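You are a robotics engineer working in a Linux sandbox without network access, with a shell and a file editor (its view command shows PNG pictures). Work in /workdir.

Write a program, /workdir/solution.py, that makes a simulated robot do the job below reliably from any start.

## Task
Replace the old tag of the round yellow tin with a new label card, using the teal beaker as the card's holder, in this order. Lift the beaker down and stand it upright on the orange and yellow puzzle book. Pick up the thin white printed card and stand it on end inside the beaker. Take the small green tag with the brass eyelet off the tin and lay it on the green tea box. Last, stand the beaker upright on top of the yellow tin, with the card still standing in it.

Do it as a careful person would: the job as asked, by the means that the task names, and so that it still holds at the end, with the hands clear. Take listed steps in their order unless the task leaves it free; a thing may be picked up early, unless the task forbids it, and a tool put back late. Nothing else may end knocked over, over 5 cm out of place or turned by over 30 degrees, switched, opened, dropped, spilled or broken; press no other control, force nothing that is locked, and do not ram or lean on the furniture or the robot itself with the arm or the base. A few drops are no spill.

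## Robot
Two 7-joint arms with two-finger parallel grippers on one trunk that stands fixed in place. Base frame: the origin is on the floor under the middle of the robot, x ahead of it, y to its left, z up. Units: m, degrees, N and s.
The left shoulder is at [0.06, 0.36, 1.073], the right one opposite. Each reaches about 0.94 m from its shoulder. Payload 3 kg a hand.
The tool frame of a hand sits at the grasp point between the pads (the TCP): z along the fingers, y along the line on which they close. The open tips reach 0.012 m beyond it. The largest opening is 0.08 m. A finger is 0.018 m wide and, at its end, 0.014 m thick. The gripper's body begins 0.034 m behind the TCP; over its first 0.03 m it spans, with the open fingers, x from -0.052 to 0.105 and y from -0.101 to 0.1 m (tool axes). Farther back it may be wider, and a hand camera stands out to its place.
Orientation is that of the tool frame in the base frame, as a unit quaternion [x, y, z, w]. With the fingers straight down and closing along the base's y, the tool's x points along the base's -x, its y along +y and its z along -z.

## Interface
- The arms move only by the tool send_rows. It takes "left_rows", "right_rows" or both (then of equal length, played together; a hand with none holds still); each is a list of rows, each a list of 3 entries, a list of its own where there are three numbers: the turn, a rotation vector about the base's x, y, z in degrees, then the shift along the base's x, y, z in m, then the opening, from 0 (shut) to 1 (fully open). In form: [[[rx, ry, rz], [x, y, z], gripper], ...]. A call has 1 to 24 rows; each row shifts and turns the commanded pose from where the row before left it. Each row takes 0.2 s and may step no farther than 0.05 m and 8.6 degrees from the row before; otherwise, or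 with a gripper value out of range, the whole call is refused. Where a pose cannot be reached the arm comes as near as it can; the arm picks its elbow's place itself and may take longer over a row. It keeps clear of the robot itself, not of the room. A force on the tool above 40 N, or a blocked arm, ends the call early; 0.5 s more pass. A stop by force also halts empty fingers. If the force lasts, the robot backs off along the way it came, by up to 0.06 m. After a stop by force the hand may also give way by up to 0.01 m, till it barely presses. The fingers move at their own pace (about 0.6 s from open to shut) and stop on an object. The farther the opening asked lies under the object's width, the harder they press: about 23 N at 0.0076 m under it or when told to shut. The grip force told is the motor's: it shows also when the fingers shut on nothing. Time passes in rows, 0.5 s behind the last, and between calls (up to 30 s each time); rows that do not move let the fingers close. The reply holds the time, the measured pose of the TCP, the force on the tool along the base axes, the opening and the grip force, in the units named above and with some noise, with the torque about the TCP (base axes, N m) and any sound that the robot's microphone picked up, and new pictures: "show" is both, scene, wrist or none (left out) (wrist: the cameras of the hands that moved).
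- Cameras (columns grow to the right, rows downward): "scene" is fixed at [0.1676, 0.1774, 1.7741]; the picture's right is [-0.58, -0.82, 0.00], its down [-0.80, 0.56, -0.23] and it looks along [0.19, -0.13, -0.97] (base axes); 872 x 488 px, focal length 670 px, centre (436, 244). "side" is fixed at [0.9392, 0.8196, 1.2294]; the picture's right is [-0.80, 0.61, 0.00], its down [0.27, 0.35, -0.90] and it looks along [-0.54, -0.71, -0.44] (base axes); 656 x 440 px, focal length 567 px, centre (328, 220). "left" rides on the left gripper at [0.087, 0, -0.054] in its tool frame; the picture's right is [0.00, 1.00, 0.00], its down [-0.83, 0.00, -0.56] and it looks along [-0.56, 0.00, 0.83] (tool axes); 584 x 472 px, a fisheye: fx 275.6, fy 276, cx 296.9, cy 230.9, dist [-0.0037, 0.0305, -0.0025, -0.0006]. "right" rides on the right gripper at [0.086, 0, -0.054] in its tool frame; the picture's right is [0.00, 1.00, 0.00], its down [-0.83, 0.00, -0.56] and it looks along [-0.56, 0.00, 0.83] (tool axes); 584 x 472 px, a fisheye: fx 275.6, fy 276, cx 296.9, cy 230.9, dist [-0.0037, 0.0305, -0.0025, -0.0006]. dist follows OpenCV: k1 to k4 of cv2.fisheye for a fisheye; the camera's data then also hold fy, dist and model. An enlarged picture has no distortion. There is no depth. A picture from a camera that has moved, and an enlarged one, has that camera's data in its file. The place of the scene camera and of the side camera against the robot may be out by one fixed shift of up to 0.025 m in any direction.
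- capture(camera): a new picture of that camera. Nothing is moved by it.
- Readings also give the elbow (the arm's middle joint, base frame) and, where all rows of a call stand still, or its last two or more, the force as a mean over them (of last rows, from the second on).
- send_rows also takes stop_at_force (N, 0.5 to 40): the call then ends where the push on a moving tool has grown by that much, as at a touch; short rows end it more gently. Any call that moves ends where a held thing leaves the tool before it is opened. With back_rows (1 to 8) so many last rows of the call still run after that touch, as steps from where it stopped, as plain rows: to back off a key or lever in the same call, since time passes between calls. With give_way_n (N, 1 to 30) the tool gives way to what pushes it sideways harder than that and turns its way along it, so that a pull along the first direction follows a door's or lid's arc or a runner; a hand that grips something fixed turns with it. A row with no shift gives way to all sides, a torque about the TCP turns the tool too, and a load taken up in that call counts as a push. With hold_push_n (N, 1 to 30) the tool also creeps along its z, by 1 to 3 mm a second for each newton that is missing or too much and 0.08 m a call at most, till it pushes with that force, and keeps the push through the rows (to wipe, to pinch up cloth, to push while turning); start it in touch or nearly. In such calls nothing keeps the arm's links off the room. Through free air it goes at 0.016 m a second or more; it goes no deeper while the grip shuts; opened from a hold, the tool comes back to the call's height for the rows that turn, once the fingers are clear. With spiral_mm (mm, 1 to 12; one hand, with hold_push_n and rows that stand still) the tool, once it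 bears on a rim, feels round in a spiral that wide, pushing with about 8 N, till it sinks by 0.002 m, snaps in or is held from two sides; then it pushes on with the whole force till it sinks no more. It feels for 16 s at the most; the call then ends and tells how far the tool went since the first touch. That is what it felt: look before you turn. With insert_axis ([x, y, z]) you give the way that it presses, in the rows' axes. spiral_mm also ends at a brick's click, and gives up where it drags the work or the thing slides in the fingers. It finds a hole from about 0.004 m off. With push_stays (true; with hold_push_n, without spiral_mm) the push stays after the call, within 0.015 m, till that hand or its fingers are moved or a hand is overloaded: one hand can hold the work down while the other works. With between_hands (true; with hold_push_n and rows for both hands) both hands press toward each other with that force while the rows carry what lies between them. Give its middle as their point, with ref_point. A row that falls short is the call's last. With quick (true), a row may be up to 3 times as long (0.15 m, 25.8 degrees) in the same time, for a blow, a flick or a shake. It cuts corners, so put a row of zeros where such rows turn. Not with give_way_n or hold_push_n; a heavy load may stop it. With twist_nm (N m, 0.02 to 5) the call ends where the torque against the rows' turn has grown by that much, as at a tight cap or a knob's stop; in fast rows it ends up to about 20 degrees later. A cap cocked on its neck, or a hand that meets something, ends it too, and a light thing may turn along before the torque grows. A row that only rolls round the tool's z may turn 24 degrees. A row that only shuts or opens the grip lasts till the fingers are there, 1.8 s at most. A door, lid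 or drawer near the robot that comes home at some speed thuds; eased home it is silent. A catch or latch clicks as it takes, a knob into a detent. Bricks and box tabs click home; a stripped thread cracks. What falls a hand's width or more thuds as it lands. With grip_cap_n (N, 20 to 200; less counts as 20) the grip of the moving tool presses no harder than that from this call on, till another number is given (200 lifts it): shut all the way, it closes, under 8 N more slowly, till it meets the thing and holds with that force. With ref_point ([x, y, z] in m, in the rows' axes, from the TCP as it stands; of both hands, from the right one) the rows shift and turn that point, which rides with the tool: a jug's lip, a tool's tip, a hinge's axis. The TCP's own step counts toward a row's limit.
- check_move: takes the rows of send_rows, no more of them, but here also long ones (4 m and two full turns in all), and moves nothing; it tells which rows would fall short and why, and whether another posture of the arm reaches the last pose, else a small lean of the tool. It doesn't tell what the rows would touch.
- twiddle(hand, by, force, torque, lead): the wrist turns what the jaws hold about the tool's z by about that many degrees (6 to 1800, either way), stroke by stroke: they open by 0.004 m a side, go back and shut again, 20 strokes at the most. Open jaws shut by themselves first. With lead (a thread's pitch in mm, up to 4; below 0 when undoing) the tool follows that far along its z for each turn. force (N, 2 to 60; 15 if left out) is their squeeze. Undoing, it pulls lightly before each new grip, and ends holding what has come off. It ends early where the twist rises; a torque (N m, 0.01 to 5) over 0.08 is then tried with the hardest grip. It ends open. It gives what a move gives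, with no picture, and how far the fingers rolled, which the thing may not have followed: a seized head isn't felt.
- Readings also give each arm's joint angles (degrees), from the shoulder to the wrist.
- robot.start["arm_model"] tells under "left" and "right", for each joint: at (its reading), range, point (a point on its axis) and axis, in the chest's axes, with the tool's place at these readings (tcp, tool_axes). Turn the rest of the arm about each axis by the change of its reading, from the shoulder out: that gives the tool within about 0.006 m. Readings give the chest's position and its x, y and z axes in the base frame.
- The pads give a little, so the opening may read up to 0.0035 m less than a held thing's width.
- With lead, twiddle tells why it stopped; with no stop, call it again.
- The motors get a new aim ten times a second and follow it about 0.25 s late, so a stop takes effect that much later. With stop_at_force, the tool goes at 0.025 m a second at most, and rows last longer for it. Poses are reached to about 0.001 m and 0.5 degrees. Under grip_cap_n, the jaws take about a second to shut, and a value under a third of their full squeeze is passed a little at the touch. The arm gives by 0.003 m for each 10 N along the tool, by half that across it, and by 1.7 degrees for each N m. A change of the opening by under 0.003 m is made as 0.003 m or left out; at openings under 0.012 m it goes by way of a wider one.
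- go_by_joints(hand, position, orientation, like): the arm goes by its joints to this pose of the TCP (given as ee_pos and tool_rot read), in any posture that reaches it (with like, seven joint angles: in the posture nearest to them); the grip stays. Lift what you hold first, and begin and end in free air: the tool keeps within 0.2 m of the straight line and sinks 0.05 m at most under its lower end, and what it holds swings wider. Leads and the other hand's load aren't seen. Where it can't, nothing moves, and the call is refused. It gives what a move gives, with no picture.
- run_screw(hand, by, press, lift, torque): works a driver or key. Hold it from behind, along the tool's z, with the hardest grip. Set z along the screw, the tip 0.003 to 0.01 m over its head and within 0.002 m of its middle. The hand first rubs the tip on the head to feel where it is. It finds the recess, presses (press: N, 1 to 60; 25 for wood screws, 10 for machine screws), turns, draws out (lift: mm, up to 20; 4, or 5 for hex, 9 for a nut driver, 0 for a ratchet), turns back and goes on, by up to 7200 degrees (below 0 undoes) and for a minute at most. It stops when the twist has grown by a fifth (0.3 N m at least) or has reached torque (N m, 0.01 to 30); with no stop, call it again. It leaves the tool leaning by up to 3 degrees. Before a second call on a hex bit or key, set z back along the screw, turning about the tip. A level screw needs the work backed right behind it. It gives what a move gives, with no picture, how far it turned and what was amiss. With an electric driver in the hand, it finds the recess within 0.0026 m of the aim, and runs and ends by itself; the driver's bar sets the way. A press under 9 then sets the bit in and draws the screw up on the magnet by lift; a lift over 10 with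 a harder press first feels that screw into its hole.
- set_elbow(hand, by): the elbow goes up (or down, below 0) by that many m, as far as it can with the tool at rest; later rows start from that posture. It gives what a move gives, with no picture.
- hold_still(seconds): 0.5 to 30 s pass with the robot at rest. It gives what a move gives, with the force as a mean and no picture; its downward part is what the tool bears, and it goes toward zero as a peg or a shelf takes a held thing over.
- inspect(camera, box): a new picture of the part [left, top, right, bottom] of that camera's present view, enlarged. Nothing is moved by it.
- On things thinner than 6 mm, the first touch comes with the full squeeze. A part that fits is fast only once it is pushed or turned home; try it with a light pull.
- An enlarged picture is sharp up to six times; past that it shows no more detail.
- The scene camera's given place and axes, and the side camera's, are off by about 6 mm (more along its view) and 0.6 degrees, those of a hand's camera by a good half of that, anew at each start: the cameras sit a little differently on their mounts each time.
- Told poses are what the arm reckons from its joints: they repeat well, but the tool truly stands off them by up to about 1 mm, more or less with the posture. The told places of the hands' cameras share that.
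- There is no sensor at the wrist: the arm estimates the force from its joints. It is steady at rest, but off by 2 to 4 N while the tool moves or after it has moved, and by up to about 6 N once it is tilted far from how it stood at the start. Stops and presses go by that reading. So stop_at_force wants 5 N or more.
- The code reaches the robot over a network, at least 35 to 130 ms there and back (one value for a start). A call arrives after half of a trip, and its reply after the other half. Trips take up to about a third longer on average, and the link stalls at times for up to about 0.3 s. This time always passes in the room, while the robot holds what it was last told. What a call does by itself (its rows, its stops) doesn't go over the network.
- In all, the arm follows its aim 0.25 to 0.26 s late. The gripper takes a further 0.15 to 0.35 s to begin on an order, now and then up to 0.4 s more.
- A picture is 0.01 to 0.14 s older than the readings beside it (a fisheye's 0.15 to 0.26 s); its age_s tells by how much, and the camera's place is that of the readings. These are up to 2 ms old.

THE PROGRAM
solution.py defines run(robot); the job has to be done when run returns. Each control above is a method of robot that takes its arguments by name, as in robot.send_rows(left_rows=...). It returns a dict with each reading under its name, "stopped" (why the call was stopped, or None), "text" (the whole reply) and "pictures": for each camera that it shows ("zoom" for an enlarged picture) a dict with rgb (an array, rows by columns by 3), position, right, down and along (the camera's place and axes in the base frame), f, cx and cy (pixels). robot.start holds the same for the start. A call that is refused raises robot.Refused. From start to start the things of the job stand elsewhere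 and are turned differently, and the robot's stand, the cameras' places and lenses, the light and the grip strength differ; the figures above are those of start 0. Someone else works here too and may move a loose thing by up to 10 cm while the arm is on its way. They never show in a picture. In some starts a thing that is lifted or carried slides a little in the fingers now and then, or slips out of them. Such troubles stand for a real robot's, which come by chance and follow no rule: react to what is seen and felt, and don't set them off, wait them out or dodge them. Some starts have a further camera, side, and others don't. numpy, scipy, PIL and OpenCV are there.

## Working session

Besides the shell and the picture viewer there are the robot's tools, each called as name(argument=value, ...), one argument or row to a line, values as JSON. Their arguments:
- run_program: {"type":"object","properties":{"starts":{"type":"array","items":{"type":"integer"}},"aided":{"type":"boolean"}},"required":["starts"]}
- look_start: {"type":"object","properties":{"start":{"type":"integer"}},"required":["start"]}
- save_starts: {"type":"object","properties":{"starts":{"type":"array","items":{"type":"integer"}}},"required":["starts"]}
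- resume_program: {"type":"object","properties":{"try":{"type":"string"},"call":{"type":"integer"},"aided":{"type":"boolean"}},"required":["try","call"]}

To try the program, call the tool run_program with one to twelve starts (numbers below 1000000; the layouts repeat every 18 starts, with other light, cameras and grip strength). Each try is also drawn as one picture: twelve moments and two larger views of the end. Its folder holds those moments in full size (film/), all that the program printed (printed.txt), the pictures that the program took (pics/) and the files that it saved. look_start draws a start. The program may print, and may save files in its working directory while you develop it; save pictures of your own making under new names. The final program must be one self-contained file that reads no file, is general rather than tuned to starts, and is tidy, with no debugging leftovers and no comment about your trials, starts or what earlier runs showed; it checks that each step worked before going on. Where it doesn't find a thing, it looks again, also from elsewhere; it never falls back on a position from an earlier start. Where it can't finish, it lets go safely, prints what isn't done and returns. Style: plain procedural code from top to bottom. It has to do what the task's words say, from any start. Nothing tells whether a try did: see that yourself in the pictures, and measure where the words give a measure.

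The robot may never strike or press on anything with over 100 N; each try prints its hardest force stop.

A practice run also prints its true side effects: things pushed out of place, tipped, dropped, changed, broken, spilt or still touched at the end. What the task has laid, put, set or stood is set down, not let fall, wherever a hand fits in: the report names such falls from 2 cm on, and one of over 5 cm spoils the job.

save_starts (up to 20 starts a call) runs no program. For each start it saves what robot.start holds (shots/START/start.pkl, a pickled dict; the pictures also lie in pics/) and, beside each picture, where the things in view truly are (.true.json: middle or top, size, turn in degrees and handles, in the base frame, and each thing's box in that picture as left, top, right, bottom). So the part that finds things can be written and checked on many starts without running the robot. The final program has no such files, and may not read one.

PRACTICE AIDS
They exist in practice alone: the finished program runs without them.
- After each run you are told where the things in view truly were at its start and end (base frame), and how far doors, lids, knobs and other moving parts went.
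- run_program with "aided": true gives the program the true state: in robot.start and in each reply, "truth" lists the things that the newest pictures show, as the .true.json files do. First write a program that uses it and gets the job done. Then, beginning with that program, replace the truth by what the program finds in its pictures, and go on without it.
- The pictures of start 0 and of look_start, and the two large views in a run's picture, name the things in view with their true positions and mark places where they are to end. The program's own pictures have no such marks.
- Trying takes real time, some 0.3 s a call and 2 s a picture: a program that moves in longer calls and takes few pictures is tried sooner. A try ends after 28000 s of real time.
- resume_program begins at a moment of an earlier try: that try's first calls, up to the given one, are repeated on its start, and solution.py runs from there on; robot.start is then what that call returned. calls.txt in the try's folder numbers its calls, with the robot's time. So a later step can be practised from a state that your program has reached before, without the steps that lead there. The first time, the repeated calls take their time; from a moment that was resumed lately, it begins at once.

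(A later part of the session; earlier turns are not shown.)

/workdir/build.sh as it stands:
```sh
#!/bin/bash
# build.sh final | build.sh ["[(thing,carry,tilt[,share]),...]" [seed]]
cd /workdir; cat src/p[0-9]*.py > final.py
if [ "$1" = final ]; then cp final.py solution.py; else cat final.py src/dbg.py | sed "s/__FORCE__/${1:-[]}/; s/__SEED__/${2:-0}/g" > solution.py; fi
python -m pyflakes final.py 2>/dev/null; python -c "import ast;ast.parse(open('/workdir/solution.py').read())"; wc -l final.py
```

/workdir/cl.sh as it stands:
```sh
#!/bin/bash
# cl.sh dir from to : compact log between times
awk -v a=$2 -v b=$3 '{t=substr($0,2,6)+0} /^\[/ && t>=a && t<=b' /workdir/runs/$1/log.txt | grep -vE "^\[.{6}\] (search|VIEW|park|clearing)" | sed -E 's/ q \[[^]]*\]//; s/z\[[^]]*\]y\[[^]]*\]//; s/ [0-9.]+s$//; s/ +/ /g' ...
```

```bash
cd /workdir && ./cl.sh 062_start123 0 620 170 | grep -E "slide|locate beaker|first_reach|PRINT|survey|set_down|STOP" | cut -c1-190; ./build.sh "[('card',1,0)]" 3
```

```text
[ 324.4] survey 0 -> None table 0.6308 book [ 0.3747 -0.3243 0.6353] yaw -82.0 lean 0.0 s 0.91 | tin [0.7453 0.1511 0.6558] yaw -0.2 lean 0.0 s 0.98 | tea box [0.4803 0.3
[ 324.4] first_reachable . beaker -> plan right cost 6.51 
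[ 362.0] STOP call 17 stopped in row 18 (right hand): touch 
[ 371.4] slide right beaker . -> None 
[ 373.6] locate beaker . None -> False [ 0.5256 -0.1934 0.664 ] yaw 38.6 lean 86.7 s 1.00 TRUE err [0.6 0.6 2. ]
[ 373.6] first_reachable . beaker -> plan right cost 1.72 
[ 380.1] STOP call 26 stopped in row 12 (right hand): touch 
[ 383.0] STOP call 27 stopped in row 10 (right hand): touch 
[ 390.5] slide right beaker . -> None 
[ 392.7] locate beaker . None -> True [ 0.5554 -0.2047 0.663 ] yaw 28.1 lean 88.4 s 1.00 TRUE err [ 0.4 -0.7 1. ]
[ 392.7] first_reachable . beaker -> plan right cost 1.59 
[ 400.4] STOP call 37 stopped in row 20 (right hand): touch 
[ 410.1] slide right beaker . -> None 
[ 412.4] locate beaker . None -> True [ 0.5961 -0.1757 0.6629] yaw 2.0 lean 88.5 s 1.00 TRUE err [ 1.1 -0.7 0.9]
[ 412.4] first_reachable . beaker -> plan right cost 1.80 
[ 420.3] STOP call 49 stopped in row 21 (right hand): touch 
[ 429.9] slide right beaker . -> None 
[ 432.2] locate beaker . None -> False [ 0.5688 -0.1223 0.6633] yaw 40.5 lean 88.3 s 1.00 TRUE err [0.8 0.7 1.3]
[ 432.2] first_reachable . beaker -> plan right cost 0.12 
[ 440.3] STOP call 58 stopped in row 18 (right hand): touch 
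[ 450.0] slide right beaker . -> None 
[ 452.2] locate beaker . None -> True [ 0.62 -0.0902 0.6638] yaw 46.9 lean 89.0 s 1.00 TRUE err [-0. 0.8 1.8]
[ 452.2] first_reachable . beaker -> plan right cost 0.14 
[ 459.2] STOP call 68 stopped in row 21 (right hand): touch 
[ 468.9] slide right beaker . -> None 
[ 471.1] locate beaker . None -> True [ 0.6101 -0.0609 0.6636] yaw 60.2 lean 88.2 s 1.00 TRUE err [0.1 0.1 1.6]
[ 474.4] first_reachable . beaker 25 -> plan right cost 1.16 (180, 0, 0, -0.03) 0 
[ 485.4] locate beaker . None -> True [ 0.6104 -0.0616 0.6639] yaw 71.0 lean 88.9 s 1.00 TRUE err [ 0.4 -0.6 1.9]
[ 488.2] locate beaker . None -> True [ 0.6103 -0.0617 0.6631] yaw 68.0 lean 88.5 s 0.99 TRUE err [ 0.3 -0.7 1.1]
[ 502.2] STOP call 100 stopped in row 23 (right hand): touch 
[ 507.4] set_down right [0.4508 0.0206 0.6656] -> True 
[ 508.6] PRINT Trouble: the beaker had to be put in the open first
[ 534.7] survey 1 -> None table 0.6308 book [ 0.3749 -0.324 0.6353] yaw -81.9 lean 0.1 s 0.92 | tin [0.7455 0.1514 0.6558] yaw 0.1 lean 0.0 s 0.98 | tea box [0.4806 0.344
[ 534.7] first_reachable . beaker 12 -> plan left cost 6.64 (180, 15, 0) 135 
[ 563.1] locate beaker . None -> True [4.289e-01 5.000e-04 6.629e-01] yaw -142.5 lean 88.7 s 0.99 TRUE err [-0.1 0.5 0.9]
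[ 566.2] locate beaker . None -> True [4.287e-01 1.000e-04 6.633e-01] yaw -126.3 lean 88.5 s 0.99 TRUE err [-0.3 0.1 1.3]
[ 579.9] STOP call 128 stopped in row 23 (left hand): touch l
[ 585.2] set_down left [0.7457 0.1542 0.7686] -> True 
[ 593.9] locate beaker . 0.7302608710914227 -> True [0.7487 0.1507 0.7303] yaw 1.3 lean 0.0 s 0.96 TRUE err [-0.3 -0.3 0.3]
[ 593.9] locate beaker . 0.7302582810280976 -> True [0.7487 0.1507 0.7303] yaw -1.5 lean 0.0 s 0.97 TRUE err [-0.3 -0.3 0.3]
[ 615.6] survey 2 -> None table 0.6308 book [ 0.3748 -0.3241 0.6353] yaw -82.0 lean 0.0 s 0.91 | tin [0.7453 0.1504 0.6558] yaw -1.5 lean 0.0 s 0.66 | tea box [0.4803 0.3
1489 final.py
```

run_program(
  starts=[1,4,7,10,13,16],
  aided=true,
)

```text
start 1: the program ran to its end; ended at 672 s after 404 calls; force stops 4, the hardest at 40 N; side effects: none; picture: runs/063_start1/film.png
truly, at the start (base frame, m): picnic beaker middle [0.48, 0.345, 0.755], turned -90.0 degrees; puzzle book middle [0.373, -0.324, 0.634], turned -82.0 degrees; code card middle [0.53, 0.125, 0.76], turned -90.0 degrees; tarp tab with an open eyelet middle [0.745, 0.151, 0.687], turned -90.0 degrees; tea box middle [0.48, 0.345, 0.667], turned -90.0 degrees; mint tin middle [0.745, 0.151, 0.655], turned -90.0 degrees; speaker key middle [0.762, -0.065, 0.716], slid to -0.0 (shut 0.0, open 0.003); fan rotor middle [0.821, -0.319, 0.996], turned to 0.0 degrees (shut 0.0, open 360.0); candles box middle [0.53, 0.125, 0.695], turned -90.0 degrees; cordless fan middle [0.822, -0.313, 0.867], turned -98.0 degrees; portable speaker middle [0.762, -0.065, 0.672], turned -98.0 degrees; snack packet middle [0.456, -0.155, 0.64], turned -65.0 degrees; low bamboo table middle [0.58, 0.045, 0.316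], turned -90.0 degrees; fan speed key middle [0.764, -0.26, 0.667], slid to -0.0 (shut 0.0, open 0.003)
truly, at the end (base frame, m): picnic beaker middle [0.745, 0.151, 0.73], turned -105.0 degrees; puzzle book middle [0.373, -0.324, 0.634], turned -82.0 degrees; code card middle [0.745, 0.152, 0.735], turned -111.0 degrees; tarp tab with an open eyelet middle [0.481, 0.346, 0.712], turned -90.0 degrees; tea box middle [0.48, 0.345, 0.667], turned -90.0 degrees; mint tin middle [0.745, 0.151, 0.655], turned -90.0 degrees
truly, parts that move: speaker key slides from 0 (shut) to 3 (open) mm: -0 at the start, -0 to -0 on the way, -0 at the end; fan rotor turns from 0 (shut) to 360 (open) degrees: 0 at the start, 0 to 0 on the way, 0 at the end; fan speed key slides from 0 (shut) to 3 (open) mm: -0 at the start, -0 to -0 on the way, -0 at the end
Trouble: forced slip
Trouble: no hand can get at the card

start 4: the program ran to its end; ended at 723 s after 364 calls; force stops 7, the hardest at 40 N; side effects: none; picture: runs/063_start4/film.png
truly, at the start (base frame, m): picnic beaker middle [0.48, 0.345, 0.755], turned -90.0 degrees; puzzle book middle [0.373, -0.324, 0.634], turned -82.0 degrees; code card middle [0.53, 0.125, 0.76], turned -90.0 degrees; tarp tab with an open eyelet middle [0.745, 0.151, 0.687], turned -90.0 degrees; tea box middle [0.48, 0.345, 0.667], turned -90.0 degrees; mint tin middle [0.745, 0.151, 0.655], turned -90.0 degrees; candles box middle [0.53, 0.125, 0.695], turned -90.0 degrees; fan rotor middle [0.821, -0.319, 0.996], turned to 0.0 degrees (shut 0.0, open 360.0)
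truly, at the end (base frame, m): picnic beaker middle [0.746, 0.15, 0.73], turned -104.0 degrees; puzzle book middle [0.373, -0.324, 0.634], turned -82.0 degrees; code card middle [0.746, 0.149, 0.735], turned 46.0 degrees; tarp tab with an open eyelet middle [0.481, 0.346, 0.712], turned -90.0 degrees; tea box middle [0.48, 0.345, 0.667], turned -90.0 degrees; mint tin middle [0.745, 0.151, 0.655], turned -90.0 degrees
truly, parts that move: fan rotor turns from 0 (shut) to 360 (open) degrees: 0 at the start, 0 to 0 on the way, 0 at the end; fan speed key slides from 0 (shut) to 3 (open) mm: -0 at the start, -0 to -0 on the way, -0 at the end; speaker key slides from 0 (shut) to 3 (open) mm: -0 at the start, -0 to -0 on the way, -0 at the end
Trouble: forced slip
Trouble: no hand can get at the card

start 7: the program ran to its end; ended at 1332 s after 657 calls; force stops 0; side effects: none; picture: runs/063_start7/film.png
truly, at the start (base frame, m): picnic beaker middle [0.48, 0.295, 0.755], turned -90.0 degrees; puzzle book middle [0.373, -0.374, 0.634], turned -82.0 degrees; code card middle [0.53, 0.075, 0.76], turned -90.0 degrees; tarp tab with an open eyelet middle [0.745, 0.101, 0.687], turned -90.0 degrees; tea box middle [0.48, 0.295, 0.667], turned -90.0 degrees; mint tin middle [0.745, 0.101, 0.655], turned -90.0 degrees; fan rotor middle [0.821, -0.369, 0.996], turned to 0.0 degrees (shut 0.0, open 360.0); cordless fan middle [0.822, -0.364, 0.867], turned -98.0 degrees; speaker key middle [0.762, -0.116, 0.716], slid to -0.0 (shut 0.0, open 0.003); portable speaker middle [0.762, -0.116, 0.672], turned -98.0 degrees
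truly, at the end (base frame, m): picnic beaker middle [0.747, 0.099, 0.73], turned -100.0 degrees; puzzle book middle [0.373, -0.374, 0.634], turned -82.0 degrees; code card middle [0.747, 0.101, 0.735], turned 93.0 degrees; tarp tab with an open eyelet middle [0.481, 0.294, 0.712], turned -86.0 degrees; tea box middle [0.48, 0.295, 0.667], turned -90.0 degrees; mint tin middle [0.745, 0.101, 0.655], turned -90.0 degrees
truly, parts that move: fan rotor turns from 0 (shut) to 360 (open) degrees: 0 at the start, 0 to 0 on the way, 0 at the end; speaker key slides from 0 (shut) to 3 (open) mm: -0 at the start, -0 to -0 on the way, -0 at the end; fan speed key slides from 0 (shut) to 3 (open) mm: -0 at the start, -0 to -0 on the way, -0 at the end
Trouble: forced slip
Trouble: the card does not slide to the table's edge
Trouble: the left hand cannot reach [ 0.375 -0.377  0.75 ]
Trouble: the left hand cannot reach [ 0.376 -0.379  0.753]
Trouble: the left hand cannot reach [ 0.375 -0.377  0.752]
Trouble: the left hand cannot reach [ 0.373 -0.377  0.751]

start 10: the program ran to its end; ended at 827 s after 384 calls; force stops 3, the hardest at 40 N; side effects: none; picture: runs/063_start10/film.png
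truly, at the start (base frame, m): picnic beaker middle [0.48, 0.345, 0.755], turned -90.0 degrees; puzzle book middle [0.373, -0.324, 0.634], turned -82.0 degrees; code card middle [0.53, 0.125, 0.76], turned -90.0 degrees; tarp tab with an open eyelet middle [0.745, 0.151, 0.687], turned -90.0 degrees; tea box middle [0.48, 0.345, 0.667], turned -90.0 degrees; mint tin middle [0.745, 0.151, 0.655], turned -90.0 degrees; candles box middle [0.53, 0.125, 0.695], turned -90.0 degrees; card box middle [0.294, 0.043, 0.662], turned -115.0 degrees; snack packet middle [0.456, -0.155, 0.64], turned -65.0 degrees
truly, at the end (base frame, m): picnic beaker middle [0.744, 0.151, 0.73], turned -139.0 degrees; puzzle book middle [0.372, -0.324, 0.634], turned -82.0 degrees; code card middle [0.743, 0.149, 0.735], turned 45.0 degrees; tarp tab with an open eyelet middle [0.482, 0.345, 0.712], turned -90.0 degrees; tea box middle [0.48, 0.345, 0.667], turned -90.0 degrees; mint tin middle [0.745, 0.151, 0.655], turned -90.0 degrees
truly, parts that move: fan rotor turns from 0 (shut) to 360 (open) degrees: 0 at the start, 0 to 0 on the way, 0 at the end; fan speed key slides from 0 (shut) to 3 (open) mm: -0 at the start, -0 to -0 on the way, -0 at the end; speaker key slides from 0 (shut) to 3 (open) mm: -0 at the start, -0 to -0 on the way, -0 at the end
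Trouble: forced slip
Trouble: the beaker had to be put in the open first
Trouble: the fingertips did not meet the card

start 13: the program ran to its end; ended at 840 s after 402 calls; force stops 7, the hardest at 40 N; side effects: none; picture: runs/063_start13/film.png
truly, at the start (base frame, m): picnic beaker middle [0.48, 0.395, 0.755], turned -90.0 degrees; puzzle book middle [0.373, -0.274, 0.634], turned -82.0 degrees; code card middle [0.53, 0.175, 0.76], turned -90.0 degrees; tarp tab with an open eyelet middle [0.745, 0.201, 0.687], turned -90.0 degrees; tea box middle [0.48, 0.395, 0.667], turned -90.0 degrees; mint tin middle [0.745, 0.201, 0.655], turned -90.0 degrees; snack packet middle [0.456, -0.105, 0.64], turned -65.0 degrees; card box middle [0.294, 0.093, 0.662], turned -115.0 degrees
truly, at the end (base frame, m): picnic beaker middle [0.746, 0.201, 0.73], turned -152.0 degrees; puzzle book middle [0.374, -0.277, 0.634], turned -82.0 degrees; code card middle [0.748, 0.202, 0.735], turned -173.0 degrees; tarp tab with an open eyelet middle [0.481, 0.396, 0.712], turned -90.0 degrees; tea box middle [0.48, 0.395, 0.667], turned -90.0 degrees; mint tin middle [0.745, 0.201, 0.655], turned -90.0 degrees
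truly, parts that move: fan rotor turns from 0 (shut) to 360 (open) degrees: 0 at the start, 0 to 0 on the way, 0 at the end; fan speed key slides from 0 (shut) to 3 (open) mm: -0 at the start, -0 to -0 on the way, -0 at the end; speaker key slides from 0 (shut) to 3 (open) mm: -0 at the start, -0 to -0 on the way, -0 at the end
Trouble: forced slip
Trouble: the beaker had to be put in the open first
Trouble: the fingertips did not meet the card

start 16: the program ran to its end; ended at 770 s after 457 calls; force stops 5, the hardest at 40 N; side effects: none; picture: runs/063_start16/film.png
truly, at the start (base frame, m): picnic beaker middle [0.53, 0.295, 0.755], turned -90.0 degrees; puzzle book middle [0.423, -0.374, 0.634], turned -82.0 degrees; code card middle [0.58, 0.075, 0.76], turned -90.0 degrees; tarp tab with an open eyelet middle [0.795, 0.101, 0.687], turned -90.0 degrees; tea box middle [0.53, 0.295, 0.667], turned -90.0 degrees; mint tin middle [0.795, 0.101, 0.655], turned -90.0 degrees; candles box middle [0.58, 0.075, 0.695], turned -90.0 degrees
truly, at the end (base frame, m): picnic beaker middle [0.423, -0.374, 0.688], turned -146.0 degrees; puzzle book middle [0.423, -0.374, 0.634], turned -82.0 degrees; code card middle [0.36, 0.468, 0.63], turned -88.0 degrees; tarp tab with an open eyelet middle [0.795, 0.101, 0.687], turned -90.0 degrees; tea box middle [0.53, 0.295, 0.667], turned -90.0 degrees; mint tin middle [0.795, 0.101, 0.655], turned -90.0 degrees
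truly, parts that move: fan speed key slides from 0 (shut) to 3 (open) mm: -0 at the start, -0 to -0 on the way, -0 at the end; speaker key slides from 0 (shut) to 3 (open) mm: -0 at the start, -0 to -0 on the way, -0 at the end; fan rotor turns from 0 (shut) to 360 (open) degrees: 0 at the start, 0 to 0 on the way, 0 at the end
Trouble: forced slip
Trouble: no hand can get at the card
Trouble: no hand can get at the card
Trouble: no hand can get at the card
Trouble: no hand can get at the card
Trouble: no hand can get at the card
Trouble: no hand can get at the card
Trouble: no hand can get at the card
Trouble: no hand can get at the card
Trouble: no hand can get at the card
Not done: stand the card in the beaker
Not done: lay the tag on the tea box
Not done: stand the beaker on the tin
```

```bash
cd /workdir; for s in 1 4 13 16; do echo "=== $s"; grep -vE "^\[.{6}\] (search|VIEW|park|clearing)" runs/063_start$s/log.txt | grep -B2 -A2 "40 N" | sed -E 's/z\[[^]]*\]y\[[^]]*\]//; s/ [0-9.]+s$//; s/ +/ /g; s/the force on the tool passed its limit at//' | grep -vE "slide (left|right)|^--" | cut -c1-175 | head -24; done
```

```text
=== 1
[ 194.6] STOP call 76 stopped in row 19 (right hand): touch 
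[ 198.9] move right [ 0.4276 -0.0265 0.6325] {'step': 0.002, 'feel': 6} -> True at [ 0.4278 -0.0257 0.6434] q [18, 51, 16, 122, -56, 15, 56] F [-0.6, -2.4, -0.3] o 0.0122
[ 200.7] STOP call 78 stopped in row 3 (right hand):  40 N (the readings are from after the
[ 202.9] move right [ 0.4277 -0.0152 0.6935] -> False at [ 0.4282 -0.0154 0.6935] q [15, 44, 21, 126, -51, 19, 53] F [1.0, -0.5, -0.7] o 0.0122
[ 213.7] STOP call 88 stopped in row 20 (right hand): touch 
[ 218.2] move right [ 0.4285 -0.019 0.6324] {'step': 0.002, 'feel': 6} -> True at [ 0.4292 -0.0188 0.6432] q [19, 51, 15, 121, -55, 15, 56] F [1.3, -0.8, -0.8] o 0.0122
[ 220.0] STOP call 90 stopped in row 4 (right hand):  40 N (the readings are from after the
[ 222.3] move right [ 0.4281 -0.0038 0.6934] -> False at [ 0.4289 -0.0044 0.6936] q [16, 44, 21, 125, -50, 19, 52] F [1.3, -2.0, -2.2] o 0.0122
[ 256.7] STOP call 112 stopped in row 19 (right hand): touch 
[ 261.1] move right [0.4319 0.0473 0.6321] {'step': 0.002, 'feel': 6} -> True at [0.4317 0.0474 0.6435] q [28, 54, 14, 113, -40, 18, 73] F [0.9, -0.8, -1.1] o 0.0122
[ 262.9] STOP call 114 stopped in row 3 (right hand):  40 N (the readings are from after the
[ 265.0] move right [0.4325 0.0547 0.6934] -> False at [0.4324 0.0549 0.6925] q [26, 47, 18, 117, -37, 22, 71] F [2.1, -0.8, -0.9] o 0.0122
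[ 278.1] STOP call 125 stopped in row 19 (right hand): touch 
[ 282.4] move right [0.4329 0.0529 0.6325] {'step': 0.002, 'feel': 6} -> True at [0.4323 0.0531 0.6433] q [29, 54, 14, 112, -40, 18, 73] F [0.3, -0.5, -1.0] o 0.0122
[ 284.2] STOP call 127 stopped in row 3 (right hand):  40 N (the readings are from after the
[ 286.4] move right [0.4338 0.0635 0.6935] -> False at [0.4336 0.063 0.6933] q [27, 47, 18, 116, -36, 22, 71] F [0.9, -1.6, -2.3] o 0.0122
=== 4
[ 187.9] STOP call 74 stopped in row 19 (right hand): touch 
[ 192.2] move right [ 0.3796 -0.0963 0.6324] {'step': 0.002, 'feel': 6} -> True at [ 0.3802 -0.0957 0.6429] q [-88, -57, 144, 131, 94, 30, 26] F [1.4, 1.2, 1.4] o 0.0115
[ 194.0] STOP call 76 stopped in row 4 (right hand):  40 N (the readings are from after the
[ 196.2] move right [ 0.3901 -0.0858 0.693 ] -> False at [ 0.3899 -0.0858 0.693 ] q [-84, -51, 138, 135, 85, 32, 32] F [2.5, 1.5, 1.4] o 0.0115
[ 209.6] STOP call 84 stopped in row 19 (right hand): touch 
[ 213.9] move right [ 0.3746 -0.0982 0.632 ] {'step': 0.002, 'feel': 6} -> True at [ 0.3748 -0.0978 0.6431] q [-89, -56, 145, 132, 95, 29, 24] F [3.8, 1.4, 2.2] o 0.0115
[ 215.6] STOP call 86 stopped in row 2 (right hand):  40 N (the readings are from after the
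[ 217.5] move right [ 0.3767 -0.0959 0.6931] -> False at [ 0.3767 -0.0959 0.6932] q [-84, -49, 139, 137, 88, 30, 30] F [1.4, 0.5, 1.6] o 0.0115
[ 230.9] STOP call 94 stopped in row 19 (right hand): touch 
[ 235.2] move right [ 0.3754 -0.0974 0.6321] {'step': 0.002, 'feel': 6} -> True at [ 0.3755 -0.0973 0.6431] q [-88, -57, 145, 132, 95, 29, 25] F [0.6, 0.3, 1.9] o 0.0115
[ 236.9] STOP call 96 stopped in row 5 (right hand):  40 N (the readings are from after the
[ 239.3] move right [ 0.3896 -0.0823 0.6929] -> False at [ 0.3887 -0.0832 0.6926] q [-84, -51, 138, 135, 85, 31, 33] F [3.6, 2.2, 0.7] o 0.0115
[ 254.3] STOP call 105 stopped in row 19 (right hand): touch 
[ 258.6] move right [ 0.3829 -0.0901 0.6324] {'step': 0.002, 'feel': 6} -> True at [ 0.3828 -0.09 0.643 ] q [-88, -58, 144, 130, 95, 30, 41] F [0.5, 1.4, 1.6] o 0.0115
[ 260.3] STOP call 107 stopped in row 8 (right hand):  40 N (the readings are from after the
[ 263.4] move right [ 0.4132 -0.0707 0.693 ] -> False at [ 0.4134 -0.0702 0.6929] q [-85, -54, 136, 130, 83, 34, 49] F [2.5, 1.5, 0.5] o 0.0115
[ 300.9] STOP call 128 stopped in row 19 (right hand): touch 
[ 305.3] move right [ 0.4306 -0.0157 0.6322] {'step': 0.002, 'feel': 6} -> True at [ 0.4304 -0.0156 0.643 ] q [-95, -59, 147, 118, 76, 29, -35] F [2.7, 2.0, 1.6] o 0.0115
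[ 307.1] STOP call 130 stopped in row 3 (right hand):  40 N (the readings are from after the
[ 309.0] move right [ 0.4323 -0.0114 0.693 ] -> False at [ 0.4324 -0.0117 0.6925] q [-90, -53, 142, 122, 71, 32, -32] F [1.6, 0.7, 0.9] o 0.0115
[ 341.4] STOP call 153 stopped in row 19 (right hand): touch 
[ 345.7] move right [0.4343 0.0498 0.6323] {'step': 0.002, 'feel': 6} -> True at [0.4344 0.05 0.6428] q [-89, -66, 141, 109, 74, 36, 0] F [0.2, 1.9, 0.9] o 0.0115
[ 347.5] STOP call 155 stopped in row 7 (right hand):  40 N (the readings are from after the
[ 350.3] move right [0.4337 0.0876 0.693 ] -> False at [0.4339 0.0875 0.6924] q [-84, -62, 136, 108, 68, 42, 7] F [1.4, 1.3, 0.1] o 0.0115
=== 13
[ 381.8] STOP call 151 stopped in row 20 (left hand): touch l
[ 386.3] move left [ 0.2954 -0.059 0.6318] {'step': 0.002, 'feel': 6} -> True at [ 0.2938 -0.0592 0.6434] q [94, 53, -23, 123, 71, 20, 116] F [2.2, 3.5, -0.8] o 0.0122
[ 388.1] STOP call 153 stopped in row 11 (left hand):  40 N (the readings are from after the
[ 391.8] move left [ 0.3137 -0.0141 0.6932] -> False at [ 0.3137 -0.0146 0.6935] q [94, 43, -27, 133, 68, 19, 112] F [1.0, 2.2, -2.4] o 0.0122
[ 463.9] move left [0.4226 0.0781 0.6753] -> False at [0.4223 0.0779 0.6757] q [54, 42, -8, 133, 45, 8, 29] F [1.1, 1.9, 0.2] o 0.0122
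[ 463.9] travel left [0.4226 0.0781 0.6753] -> None at [0.4223 0.0779 0.6757] q [54, 42, -8, 133, 45, 8, 29] F [1.1, 1.9, 0.2] o 0.0122
[ 463.9] STOP call 189 stopped in row 18 (left hand):  40 N (the readings are from after the
[ 468.0] move left [0.4226 0.0781 0.6323] {'step': 0.002, 'feel': 6} -> True at [0.4229 0.0778 0.6434] q [51, 47, -5, 130, 46, 5, 27] F [1.1, 0.6, -1.6] o 0.0122
[ 469.8] STOP call 191 stopped in row 9 (left hand):  40 N (the readings are from after the 
[ 473.2] move left [0.4328 0.1191 0.6933] -> False at [0.4328 0.1191 0.693 ] q [49, 38, -8, 138, 44, 7, 24] F [1.6, 1.5, -3.5] o 0.0122
[ 567.7] STOP call 247 stopped in row 18 (left hand): touch l
[ 571.9] move left [0.3325 0.3914 0.6321] {'step': 0.002, 'feel': 6} -> True at [0.3331 0.3919 0.6431] q [-12, 47, 6, 160, 11, -27, -11] F [1.9, 0.4, 0.5] o 0.0122
[ 573.7] STOP call 249 stopped in row 7 (left hand):  40 N (the readings are from after the 
[ 576.7] move left [0.3332 0.4279 0.6933] -> False at [0.3333 0.4284 0.6937] q [-17, 34, 4, 166, 7, -20, -13] F [2.7, 0.2, -2.4] o 0.0122
[ 586.6] STOP call 259 stopped in row 19 (left hand): touch l
[ 591.0] move left [0.3338 0.4176 0.632 ] {'step': 0.002, 'feel': 6} -> True at [0.3337 0.4176 0.643 ] q [-17, 46, 6, 159, 9, -26, -9] F [0.9, 1.7, -0.6] o 0.0122
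[ 592.8] STOP call 261 stopped in row 11 (left hand):  40 N (the readings are from after the
[ 596.6] move left [0.3334 0.4815 0.6932] -> False at [0.3342 0.4811 0.6924] q [-25, 33, 2, 163, 2, -17, -14] F [3.0, 2.6, -2.6] o 0.0122
[ 603.5] STOP call 270 stopped in row 18 (left hand): touch l
[ 607.7] move left [0.3343 0.4732 0.6325] {'step': 0.002, 'feel': 6} -> True at [0.3347 0.4736 0.6431] q [-27, 46, 6, 157, 11, -24, 1] F [2.5, 0.2, -0.8] o 0.0403
[ 609.5] STOP call 272 stopped in row 17 (left hand):  40 N (the readings are from after the
[ 614.4] move left [0.3346 0.542 0.6934] -> False at [0.3345 0.5416 0.6925] q [-32, 33, -4, 159, -11, -12, -25] F [1.3, -0.5, -4.7] o 0.0403
[ 620.7] STOP call 280 stopped in row 20 (left hand): touch l
[ 625.4] move left [0.3343 0.5093 0.6325] {'step': 0.002, 'feel': 6} -> True at [0.335 0.5101 0.643 ] q [-28, 45, -2, 156, -3, -20, -11] F [2.9, 1.3, -2.4] o 0.0403
=== 16
[ 189.9] STOP call 77 stopped in row 19 (right hand): touch 
[ 194.2] move right [ 0.5328 -0.0341 0.6319] {'step': 0.002, 'feel': 6} -> True at [ 0.5335 -0.0338 0.643 ] q [8, 58, 23, 107, -51, 25, 19] F [-2.3, 0.7, 0.6] o 0.0124
[ 196.0] STOP call 79 stopped in row 13 (right hand):  40 N (the readings are from after th
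[ 200.1] move right [ 0.4929 -0.0078 0.6931] -> False at [ 0.4942 -0.0084 0.6928] q [9, 50, 26, 115, -48, 26, 22] F [-2.2, 0.7, -1.2] o 0.0124
[ 210.2] STOP call 89 stopped in row 18 (right hand): touch 
[ 214.4] move right [ 0.5113 -0.0465 0.6321] {'step': 0.002, 'feel': 6} -> True at [ 0.5113 -0.0465 0.6431] q [12, 54, 17, 113, -46, 20, 44] F [-1.3, 1.9, 0.5] o 0.0124
[ 216.2] STOP call 91 stopped in row 8 (right hand):  40 N (the readings are from after the
[ 219.1] move right [ 0.4911 -0.0244 0.693 ] -> False at [ 0.4915 -0.0253 0.6931] q [12, 47, 21, 119, -43, 22, 45] F [-0.3, -0.2, 0.2] o 0.0124
[ 297.4] STOP call 140 stopped in row 19 (right hand): touch 
[ 301.7] move right [0.3903 0.1777 0.6322] {'step': 0.002, 'feel': 6} -> True at [0.39 0.1778 0.643 ] q [36, 63, 22, 95, -42, 31, 40] F [-1.9, 1.0, 1.8] o 0.0124
[ 303.5] STOP call 142 stopped in row 10 (right hand):  40 N (the readings are from after th
[ 306.9] move right [0.3694 0.2212 0.6932] -> False at [0.3694 0.2205 0.6925] q [39, 59, 25, 93, -38, 36, 41] F [-1.0, 1.1, 0.7] o 0.0124
[ 317.0] STOP call 152 stopped in row 19 (right hand): touch 
[ 321.5] move right [0.3726 0.2158 0.6321] {'step': 0.002, 'feel': 6} -> True at [0.3731 0.2162 0.643 ] q [42, 65, 21, 89, -36, 33, 51] F [-0.8, 0.9, 3.0] o 0.0124
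[ 323.2] STOP call 154 stopped in row 3 (right hand):  40 N (the readings are from after the
[ 325.4] move right [0.3728 0.2265 0.6932] -> False at [0.3728 0.2264 0.6928] q [41, 59, 23, 92, -34, 36, 50] F [-1.4, 0.5, 0.7] o 0.0124
[ 335.2] STOP call 163 stopped in row 18 (right hand): touch 
[ 339.4] move right [0.3736 0.2212 0.6321] {'step': 0.002, 'feel': 6} -> True at [0.3732 0.2222 0.6431] q [42, 66, 21, 88, -36, 34, 50] F [-0.6, 1.6, 2.2] o 0.0124
[ 341.2] STOP call 165 stopped in row 6 (right hand):  40 N (the readings are from after the
[ 343.8] move right [0.3735 0.2497 0.6931] -> False at [0.3738 0.2495 0.693 ] q [43, 62, 23, 86, -33, 39, 49] F [0.0, 0.4, -0.8] o 0.0124
```

```bash
cd /workdir && ./cl.sh 063_start16 330 480 200 | tail -45; echo; ./cl.sh 063_start7 0 1400 200 | grep -E "locate card|PRINT|table_edge" | cut -c1-130 | head -50
```

```text
[ 375.9] set_grip right 0.024399999999999998 -> 0.0244 
[ 398.1] survey 2 -> None table 0.6298 book [ 0.4227 -0.3758 0.6343] yaw -81.9 lean 0.0 s 0.83 | tin [0.7944 0.0981 0.6548] yaw -0.6 lean 0.0 s 0.62 | tea box [0.5307 0.293 0.6673] yaw 89.7 lean 0.0 s
[ 398.1] first_reachable . card -> plan left cost 0.00 
[ 417.9] move left [0.4083 0.3026 0.78 ] -> False at [0.4085 0.3024 0.7811] F [-0.6, -0.1, 0.3] o 0.08
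[ 417.9] travel left [0.4083 0.3026 0.78 ] -> None at [0.4085 0.3024 0.7811] F [-0.6, -0.1, 0.3] o 0.08
[ 419.1] locate card . -> True [0.3783 0.3081 0.6296] yaw 134.7 lean 0.0 s 1.00 TRUE err [ 1.3 0.1 -0.4]
[ 419.1] first_reachable . card -> plan left cost 0.00 
[ 424.4] set_grip left 0.012 -> 0.012 
[ 426.4] move left [0.3783 0.3081 0.6746] -> False at [0.379 0.3086 0.6741] F [0.0, -0.2, 0.1] o 0.012
[ 426.4] travel left [0.3783 0.3081 0.6746] -> None at [0.379 0.3086 0.6741] F [0.0, -0.2, 0.1] o 0.012
[ 426.4] STOP call 282 stopped in row 19 (left hand): touch l
[ 430.7] move left [0.3783 0.3081 0.6316] {'step': 0.002, 'feel': 6} -> True at [0.3795 0.3088 0.6424] F [-0.9, 0.3, 0.3] o 0.012
[ 436.8] move left [0.359 0.3881 0.6923] -> False at [0.3586 0.3894 0.6898] F [-0.1, 0.7, -1.1] o 0.012
[ 436.8] slide left card . -> None 
[ 436.8] first_reachable . card -> plan left cost 0.00 
[ 437.6] move left [0.3586 0.3894 0.7076] -> False at [0.3583 0.3893 0.7068] F [-0.3, 0.2, -1.4] o 0.012
[ 438.9] travel left [0.3875 0.3902 0.7796] -> None at [0.3883 0.3896 0.7806] F [1.3, -0.6, -0.8] o 0.012
[ 440.0] locate card . 0.6297962680125772 -> True [0.3596 0.3785 0.6298] yaw 130.2 lean 0.0 s 1.00 TRUE err [ 0.6 0.5 -0.2]
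[ 440.0] table_edge . [0.3596 0.3785 0.6298] [0. 1. 0.] -> [0.3596 0.4925 0.6298] 
[ 441.3] set_grip left 0.04 -> 0.04 
[ 443.1] travel left [0.3596 0.3785 0.6748] -> None at [0.3599 0.3778 0.6752] F [0.8, 0.4, -0.6] o 0.04
[ 443.1] STOP call 292 stopped in row 19 (left hand): touch l
[ 447.4] move left [0.3596 0.3785 0.6318] {'step': 0.002, 'feel': 6} -> True at [0.3605 0.3781 0.6423] F [0.7, 0.7, 0.3] o 0.04
[ 454.8] move left [0.3596 0.4714 0.6921] -> False at [0.3599 0.4722 0.6899] F [1.4, -1.2, -1.3] o 0.04
[ 454.8] slide left card . -> None 
[ 454.8] first_reachable . card -> plan left cost 0.00 
[ 456.2] travel left [0.3868 0.4823 0.7798] -> None at [0.3866 0.4818 0.7799] F [0.7, -0.8, -0.9] o 0.04
[ 457.4] locate card . 0.6297962680125772 -> False [0.3607 0.4363 0.6298] yaw 106.3 lean 0.0 s 1.00 TRUE err [ 0.7 0.3 -0.2]
[ 457.4] table_edge . [0.3607 0.4363 0.6298] [0. 1. 0.] -> [0.3607 0.4933 0.6298] 
[ 458.2] set_grip left 0.04 -> 0.04 
[ 460.1] move left [0.3607 0.4363 0.6748] -> False at [0.36 0.4364 0.6749] F [-0.9, 1.0, -0.3] o 0.04
[ 460.1] travel left [0.3607 0.4363 0.6748] -> None at [0.36 0.4364 0.6749] F [-0.9, 1.0, -0.3] o 0.04
[ 460.1] STOP call 302 stopped in row 19 (left hand): touch l
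[ 464.4] move left [0.3607 0.4363 0.6318] {'step': 0.002, 'feel': 6} -> True at [0.3601 0.4362 0.6423] F [1.3, 0.1, -0.2] o 0.04
[ 469.5] move left [0.3605 0.4726 0.6924] -> False at [0.3599 0.4733 0.6899] F [-0.1, -0.4, -1.4] o 0.04
[ 469.5] slide left card . -> None 
[ 469.5] first_reachable . card -> plan left cost 0.00 
[ 470.9] travel left [0.3891 0.4832 0.7798] -> None at [0.3885 0.4839 0.7797] F [0.3, 0.6, -1.4] o 0.04
[ 472.0] locate card . 0.6297962680125772 -> True [0.3611 0.4615 0.6298] yaw 93.8 lean 0.0 s 1.00 TRUE err [ 1.1 0.5 -0.2]
[ 472.0] table_edge . [0.3611 0.4615 0.6298] [0. 1. 0.] -> [0.3611 0.4935 0.6298] 
[ 472.9] set_grip left 0.04 -> 0.04 
[ 474.9] move left [0.3611 0.4615 0.6748] -> False at [0.3611 0.4608 0.6757] F [-0.1, 0.0, -0.4] o 0.04
[ 474.9] travel left [0.3611 0.4615 0.6748] -> None at [0.3611 0.4608 0.6757] F [-0.1, 0.0, -0.4] o 0.04
[ 474.9] STOP call 312 stopped in row 19 (left hand): touch l
[ 479.2] move left [0.3611 0.4615 0.6318] {'step': 0.002, 'feel': 6} -> True at [0.3607 0.4609 0.6422] F [0.2, 0.3, 0.4] o 0.04

[ 102.3] locate card . -> True [0.5299 0.0739 0.7594] yaw 89.9 lean 0.0 s 1.00 TRUE err [-0.1 -1.1 -0.6]
[ 130.2] PRINT Trouble: forced slip
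[ 184.2] locate card . -> True [ 0.3589 -0.0249 0.6306] yaw 128.7 lean 0.0 s 0.97 TRUE err [ 0.9 -0.9 0.6]
[ 211.8] locate card . -> False [ 0.4057 -0.0222 0.631 ] yaw 135.1 lean 0.0 s 0.99 TRUE err [ 0.7 -0.2 1. ]
[ 234.4] locate card . -> True [0.4177 0.0272 0.6311] yaw 141.0 lean 0.0 s 1.00 TRUE err [ 1.7 -0.8 1.1]
[ 259.6] locate card . -> False [0.4158 0.0826 0.6311] yaw 148.1 lean 0.0 s 1.00 TRUE err [ 1.8 -0.4 1.1]
[ 284.5] locate card . -> True [0.3668 0.1472 0.6313] yaw 152.4 lean 0.0 s 1.00 TRUE err [ 1.8 -0.8 1.3]
[ 306.8] locate card . -> False [0.3408 0.2059 0.6312] yaw 156.1 lean 0.0 s 1.00 TRUE err [ 1.8 -0.1 1.2]
[ 329.5] locate card . -> True [0.3342 0.2723 0.6307] yaw 158.1 lean 0.0 s 1.00 TRUE err [ 1.2 -0.7 0.7]
[ 351.9] locate card . 0.6309503849740847 -> False [0.3387 0.3275 0.631 ] yaw 158.1 lean 0.0 s 1.00 TRUE err [ 1.7 -0.5 1. ]
[ 351.9] table_edge . [0.3387 0.3275 0.631 ] [0. 1. 0.] -> [0.3387 0.4915 0.631 ] 
[ 372.1] locate card . 0.6309503849740847 -> True [0.3395 0.3473 0.631 ] yaw 93.9 lean 0.0 s 1.00 TRUE err [ 1.5 -0.7 1. ]
[ 372.1] table_edge . [0.3395 0.3473 0.631 ] [0. 1. 0.] -> [0.3395 0.4913 0.631 ] 
[ 388.8] locate card . 0.6309503849740847 -> True [0.3405 0.3542 0.631 ] yaw 91.9 lean 0.0 s 1.00 TRUE err [0.5 0.2 1. ]
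[ 388.8] table_edge . [0.3405 0.3542 0.631 ] [0. 1. 0.] -> [0.3405 0.4912 0.631 ] 
[ 406.9] locate card . 0.6309503849740847 -> True [0.3419 0.356 0.631 ] yaw 90.5 lean 0.0 s 1.00 TRUE err [ 0.9 -0. 1. ]
[ 406.9] table_edge . [0.3419 0.356 0.631 ] [0. 1. 0.] -> [0.3419 0.491 0.631 ] 
[ 424.7] locate card . 0.6309503849740847 -> True [0.3423 0.3568 0.631 ] yaw 90.4 lean 0.0 s 1.00 TRUE err [ 1.3 -0.2 1. ]
[ 424.7] table_edge . [0.3423 0.3568 0.631 ] [0. 1. 0.] -> [0.3423 0.4908 0.631 ] 
[ 441.7] locate card . 0.6309503849740847 -> True [0.336 0.3582 0.631 ] yaw 89.6 lean 0.0 s 1.00 TRUE err [ 1. -0.8 1. ]
[ 441.7] table_edge . [0.336 0.3582 0.631 ] [0. 1. 0.] -> [0.336 0.4912 0.631 ] 
[ 459.3] locate card . 0.6309503849740847 -> True [0.3378 0.359 0.631 ] yaw 89.6 lean 0.0 s 1.00 TRUE err [ 0.8 -0. 1. ]
[ 459.3] table_edge . [0.3378 0.359 0.631 ] [0. 1. 0.] -> [0.3378 0.491 0.631 ] 
[ 476.2] locate card . 0.6309503849740847 -> True [0.335 0.3596 0.631 ] yaw 88.9 lean 0.0 s 1.00 TRUE err [ 1. -0.4 1. ]
[ 476.2] table_edge . [0.335 0.3596 0.631 ] [0. 1. 0.] -> [0.335 0.4916 0.631 ] 
[ 492.7] locate card . 0.6309503849740847 -> True [0.3337 0.3602 0.631 ] yaw 90.1 lean 0.0 s 1.00 TRUE err [ 0.7 -0.8 1. ]
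[ 492.7] table_edge . [0.3337 0.3602 0.631 ] [0. 1. 0.] -> [0.3337 0.4912 0.631 ] 
[ 510.4] locate card . 0.6309503849740847 -> True [0.3358 0.3597 0.631 ] yaw 90.3 lean 0.0 s 1.00 TRUE err [ 0.8 -0.3 1. ]
[ 510.4] table_edge . [0.3358 0.3597 0.631 ] [0. 1. 0.] -> [0.3358 0.4907 0.631 ] 
[ 528.1] locate card . 0.6309503849740847 -> True [0.3336 0.3601 0.631 ] yaw 91.1 lean 0.0 s 1.00 TRUE err [0.6 0.1 1. ]
[ 528.1] table_edge . [0.3336 0.3601 0.631 ] [0. 1. 0.] -> [0.3336 0.4911 0.631 ] 
[ 545.3] locate card . 0.6309503849740847 -> True [0.3349 0.3602 0.631 ] yaw 90.4 lean 0.0 s 1.00 TRUE err [0.9 0.2 1. ]
[ 545.3] table_edge . [0.3349 0.3602 0.631 ] [0. 1. 0.] -> [0.3349 0.4912 0.631 ] 
[ 562.8] locate card . 0.6309503849740847 -> True [0.3355 0.3598 0.631 ] yaw 90.0 lean 0.0 s 1.00 TRUE err [ 1.5 -0.2 1. ]
[ 562.8] table_edge . [0.3355 0.3598 0.631 ] [0. 1. 0.] -> [0.3355 0.4918 0.631 ] 
[ 575.4] PRINT Trouble: the card does not slide to the table's edge
[ 623.1] locate card . 0.6309503849740847 -> True [0.3329 0.3605 0.631 ] yaw 89.7 lean 0.0 s 1.00 TRUE err [-0.1 0.5 1. ]
[ 623.1] table_edge . [0.3329 0.3605 0.631 ] [0. 1. 0.] -> [0.3329 0.4935 0.631 ] 
[ 641.1] locate card . 0.6309503849740847 -> False [0.335 0.4389 0.631 ] yaw 87.5 lean 0.0 s 1.00 TRUE err [-0. -0.1 1. ]
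[ 641.1] table_edge . [0.335 0.4389 0.631 ] [0. 1. 0.] -> [0.335 0.4949 0.631 ] 
[ 656.5] locate card . 0.6309503849740847 -> True [0.3353 0.4597 0.631 ] yaw 89.3 lean 0.0 s 1.00 TRUE err [ 0.3 -0.3 1. ]
[ 656.5] table_edge . [0.3353 0.4597 0.631 ] [0. 1. 0.] -> [0.3353 0.4957 0.631 ] 
[ 671.9] locate card . 0.6309503849740847 -> True [0.3346 0.4678 0.631 ] yaw 89.5 lean 0.0 s 0.99 TRUE err [-0.4 -0.2 1. ]
[ 671.9] table_edge . [0.3346 0.4678 0.631 ] [0. 1. 0.] -> [0.3346 0.4948 0.631 ] 
[ 682.4] locate card . -> True [0.335 0.4679 0.6301] yaw 89.6 lean 0.0 s 1.00 TRUE err [-0. -0.1 0.1]
[ 726.2] PRINT Trouble: the left hand cannot reach [ 0.375 -0.377 0.75 ]
[ 797.2] locate card . 0.6309503849740847 -> True [0.3364 0.4809 0.631 ] yaw 90.2 lean 0.0 s 0.99 TRUE err [-0.6 -0.1 1. ]
[ 797.2] table_edge . [0.3364 0.4809 0.631 ] [0. 1. 0.] -> [0.3364 0.4959 0.631 ] 
[ 807.9] locate card . -> True [0.3366 0.4809 0.63 ] yaw 90.2 lean 0.0 s 0.99 TRUE err [-0.4 -0.1 0. ]
[ 851.1] PRINT Trouble: the left hand cannot reach [ 0.376 -0.379 0.753]
```

```bash
cd /workdir && for d in $(ls -d runs/0*_start* | sort -V); do [ -f $d/log.txt ] || continue; n=$(grep -c "table_edge" $d/log.txt); [ $n -gt 0 ] || continue; echo "$(basename $d) edge $n slides $(grep -cE '\] slide(_card|_toward)? ' $d/log.txt) looks $(grep -c 'locate card' $d/log.txt) stops40 $(grep -c '40 N' $d/log.txt) notdone $(grep -c 'Not done' $d/log.txt) hp $(grep -c 'hold_push_n' $d/solution.py) $(grep -o 'hold_push_n=[0-9]*' $d/solution.py | tr '\n' ' ')"; done; grep -n -A16 "^def slide" src_run043/p2_move.py src_run043/p3_steps.py | cut -d- -f3- | head -80
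```

```text
017_start2 edge 4 slides 0 looks 11 stops40 1 notdone 3 hp 1 hold_push_n=7 
017_start8 edge 3 slides 0 looks 12 stops40 12 notdone 3 hp 1 hold_push_n=7 
021_start2 edge 4 slides 0 looks 17 stops40 6 notdone 0 hp 1 hold_push_n=10 
021_start8 edge 11 slides 0 looks 20 stops40 4 notdone 3 hp 1 hold_push_n=10 
027_start0 edge 17 slides 0 looks 35 stops40 3 notdone 3 hp 1 hold_push_n=10 
027_start6 edge 3 slides 0 looks 10 stops40 1 notdone 0 hp 1 hold_push_n=10 
027_start13 edge 7 slides 0 looks 22 stops40 6 notdone 0 hp 1 hold_push_n=10 
028_start0 edge 6 slides 0 looks 15 stops40 4 notdone 0 hp 1 hold_push_n=10 
028_start4 edge 4 slides 0 looks 12 stops40 0 notdone 0 hp 1 hold_push_n=10 
028_start9 edge 4 slides 0 looks 11 stops40 0 notdone 3 hp 1 hold_push_n=10 
030_start6 edge 7 slides 0 looks 9 stops40 1 notdone 3 hp 1 hold_push_n=10 
030_start10 edge 7 slides 0 looks 8 stops40 0 notdone 4 hp 1 hold_push_n=10 
031_start6 edge 6 slides 0 looks 21 stops40 7 notdone 0 hp 1 hold_push_n=10 
031_start10 edge 5 slides 0 looks 20 stops40 7 notdone 0 hp 1 hold_push_n=10 
036_start1 edge 6 slides 0 looks 26 stops40 4 notdone 0 hp 1 hold_push_n=8 
036_start3 edge 2 slides 0 looks 12 stops40 0 notdone 0 hp 1 hold_push_n=8 
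036_start6 edge 7 slides 0 looks 18 stops40 3 notdone 0 hp 1 hold_push_n=8 
036_start10 edge 6 slides 0 looks 15 stops40 0 notdone 0 hp 1 hold_push_n=8 
038_start1 edge 4 slides 0 looks 18 stops40 3 notdone 0 hp 1 hold_push_n=8 
038_start2 edge 4 slides 0 looks 14 stops40 1 notdone 0 hp 1 hold_push_n=8 
038_start6 edge 5 slides 0 looks 14 stops40 3 notdone 0 hp 1 hold_push_n=8 
038_start9 edge 4 slides 0 looks 15 stops40 3 notdone 0 hp 1 hold_push_n=8 
055_start2 edge 4 slides 18 looks 21 stops40 6 notdone 0 hp 1 hold_push_n=8 
059_start2 edge 4 slides 12 looks 14 stops40 3 notdone 0 hp 2 hold_push_n=8 hold_push_n=8 
060_start2 edge 4 slides 12 looks 14 stops40 2 notdone 0 hp 2 hold_push_n=8 hold_push_n=8 
061_start2 edge 4 slides 11 looks 14 stops40 0 notdone 0 hp 2 hold_push_n=8 hold_push_n=8 
063_start1 edge 4 slides 13 looks 17 stops40 4 notdone 0 hp 2 hold_push_n=8 hold_push_n=8 
063_start4 edge 4 slides 17 looks 20 stops40 7 notdone 0 hp 2 hold_push_n=8 hold_push_n=8 
063_start7 edge 21 slides 23 looks 34 stops40 0 notdone 0 hp 2 hold_push_n=8 hold_push_n=8 
063_start10 edge 4 slides 13 looks 17 stops40 3 notdone 0 hp 2 hold_push_n=8 hold_push_n=8 
063_start13 edge 6 slides 17 looks 21 stops40 7 notdone 0 hp 2 hold_push_n=8 hold_push_n=8 
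063_start16 edge 11 slides 13 looks 23 stops40 5 notdone 3 hp 2 hold_push_n=8 hold_push_n=8 
src_run043/p3_steps.py:142:def slide_card(hand, poses):
    """Press the fingertips on the card at the first of these poses of theirs, and slide it through the others."""
    spot, axes = poses[0]
    travel(hand, spot + 0.045 * UP, axes)
    if abs(feel_down(hand, spot + 0.012 * UP, axes, 0.01, 0.002)) > 0.007:
        raise Trouble("the fingertips did not meet the card")
    play({hand: still(hand, 6)}, hold_push_n=8)
    start = hand_pose(hand)[0]
    with suppress(Trouble):
        play({hand: rows_through(hand, [(point - spot + start, axes) for point, axes in poses[1:]], 0.007)})
    state["places"]["card"]["middle"] = place_of("card")["middle"] + (hand_pose(hand)[0] - start) * [1, 1, 0]
    shift_hand(hand, 0.05 * UP)


src_run043/p3_steps.py:156:def slide_card_toward(hand, goal):
    """Slide the card a stretch further over the table, round what is in the way."""
    card, space, options = place_of("card"), free_space("card"), []
    way = downhill(sliding_effort(goal, card["middle"][2]), card["middle"], 8)[::2]
    for swing, offset in product(range(-180, 180, 15), product((0, -0.028, 0.028), (0, -0.014, 0.014), [0])):
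        axes, spots = pointing(azimuth(hand, way[0]) + swing), way + card["axes"] @ offset
        options.append({
            "hand": hand, "way": [(spot, axes) for spot in spots],
            "poses": [(spots[0] + 0.15 * UP, axes)] + [(spot + 0.004 * UP, axes) for spot in spots],
            "cost": abs(swing) / 200 + 20 * np.linalg.norm(offset)
            + max(crowding(space, spot + 0.005 * UP, axes) for spot in spots)})
    plan = first_reachable(options, "card")
    set_grip(hand, 0)
    slide_card(hand, plan["way"])


src_run043/p3_steps.py:172:def slide_card_over_edge():
    """A card that lies flat cannot be pinched: slide it till its end sticks out over a side edge of the table."""
    top = state["table top"]
    to_side = 0.01 * np.minimum(top.cumsum(axis=1), top[:, ::-1].cumsum(axis=1)[:, ::-1])
    goal = clearing("card", 0.08, 2 * abs(to_side - 0.09) + 0.2 * abs(MAP_GRID[..., 0] - 0.36))
    outward = direction(90 * np.sign(goal[1]))
    for _ in range(20):
        hand = HANDS[int(place_of("card")["middle"][1] < 0)]
        view = look_down_on_card(hand)
        if apart(place_of("card")["middle"], goal) > 0.08:
            locate("card", [view])
            slide_card_toward(hand, goal)
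            continue
        locate("card", [view], state["table"])
        middle, askew = place_of("card")["middle"], wrap(heading(place_of("card")["axes"][:, 0]) - 90, 180)
        state["perch"] = table_edge(view, middle, outward) - 0.03 * outward
        if abs(askew) < 8 and (middle - state["perch"]) @ outward > 0.001:
```

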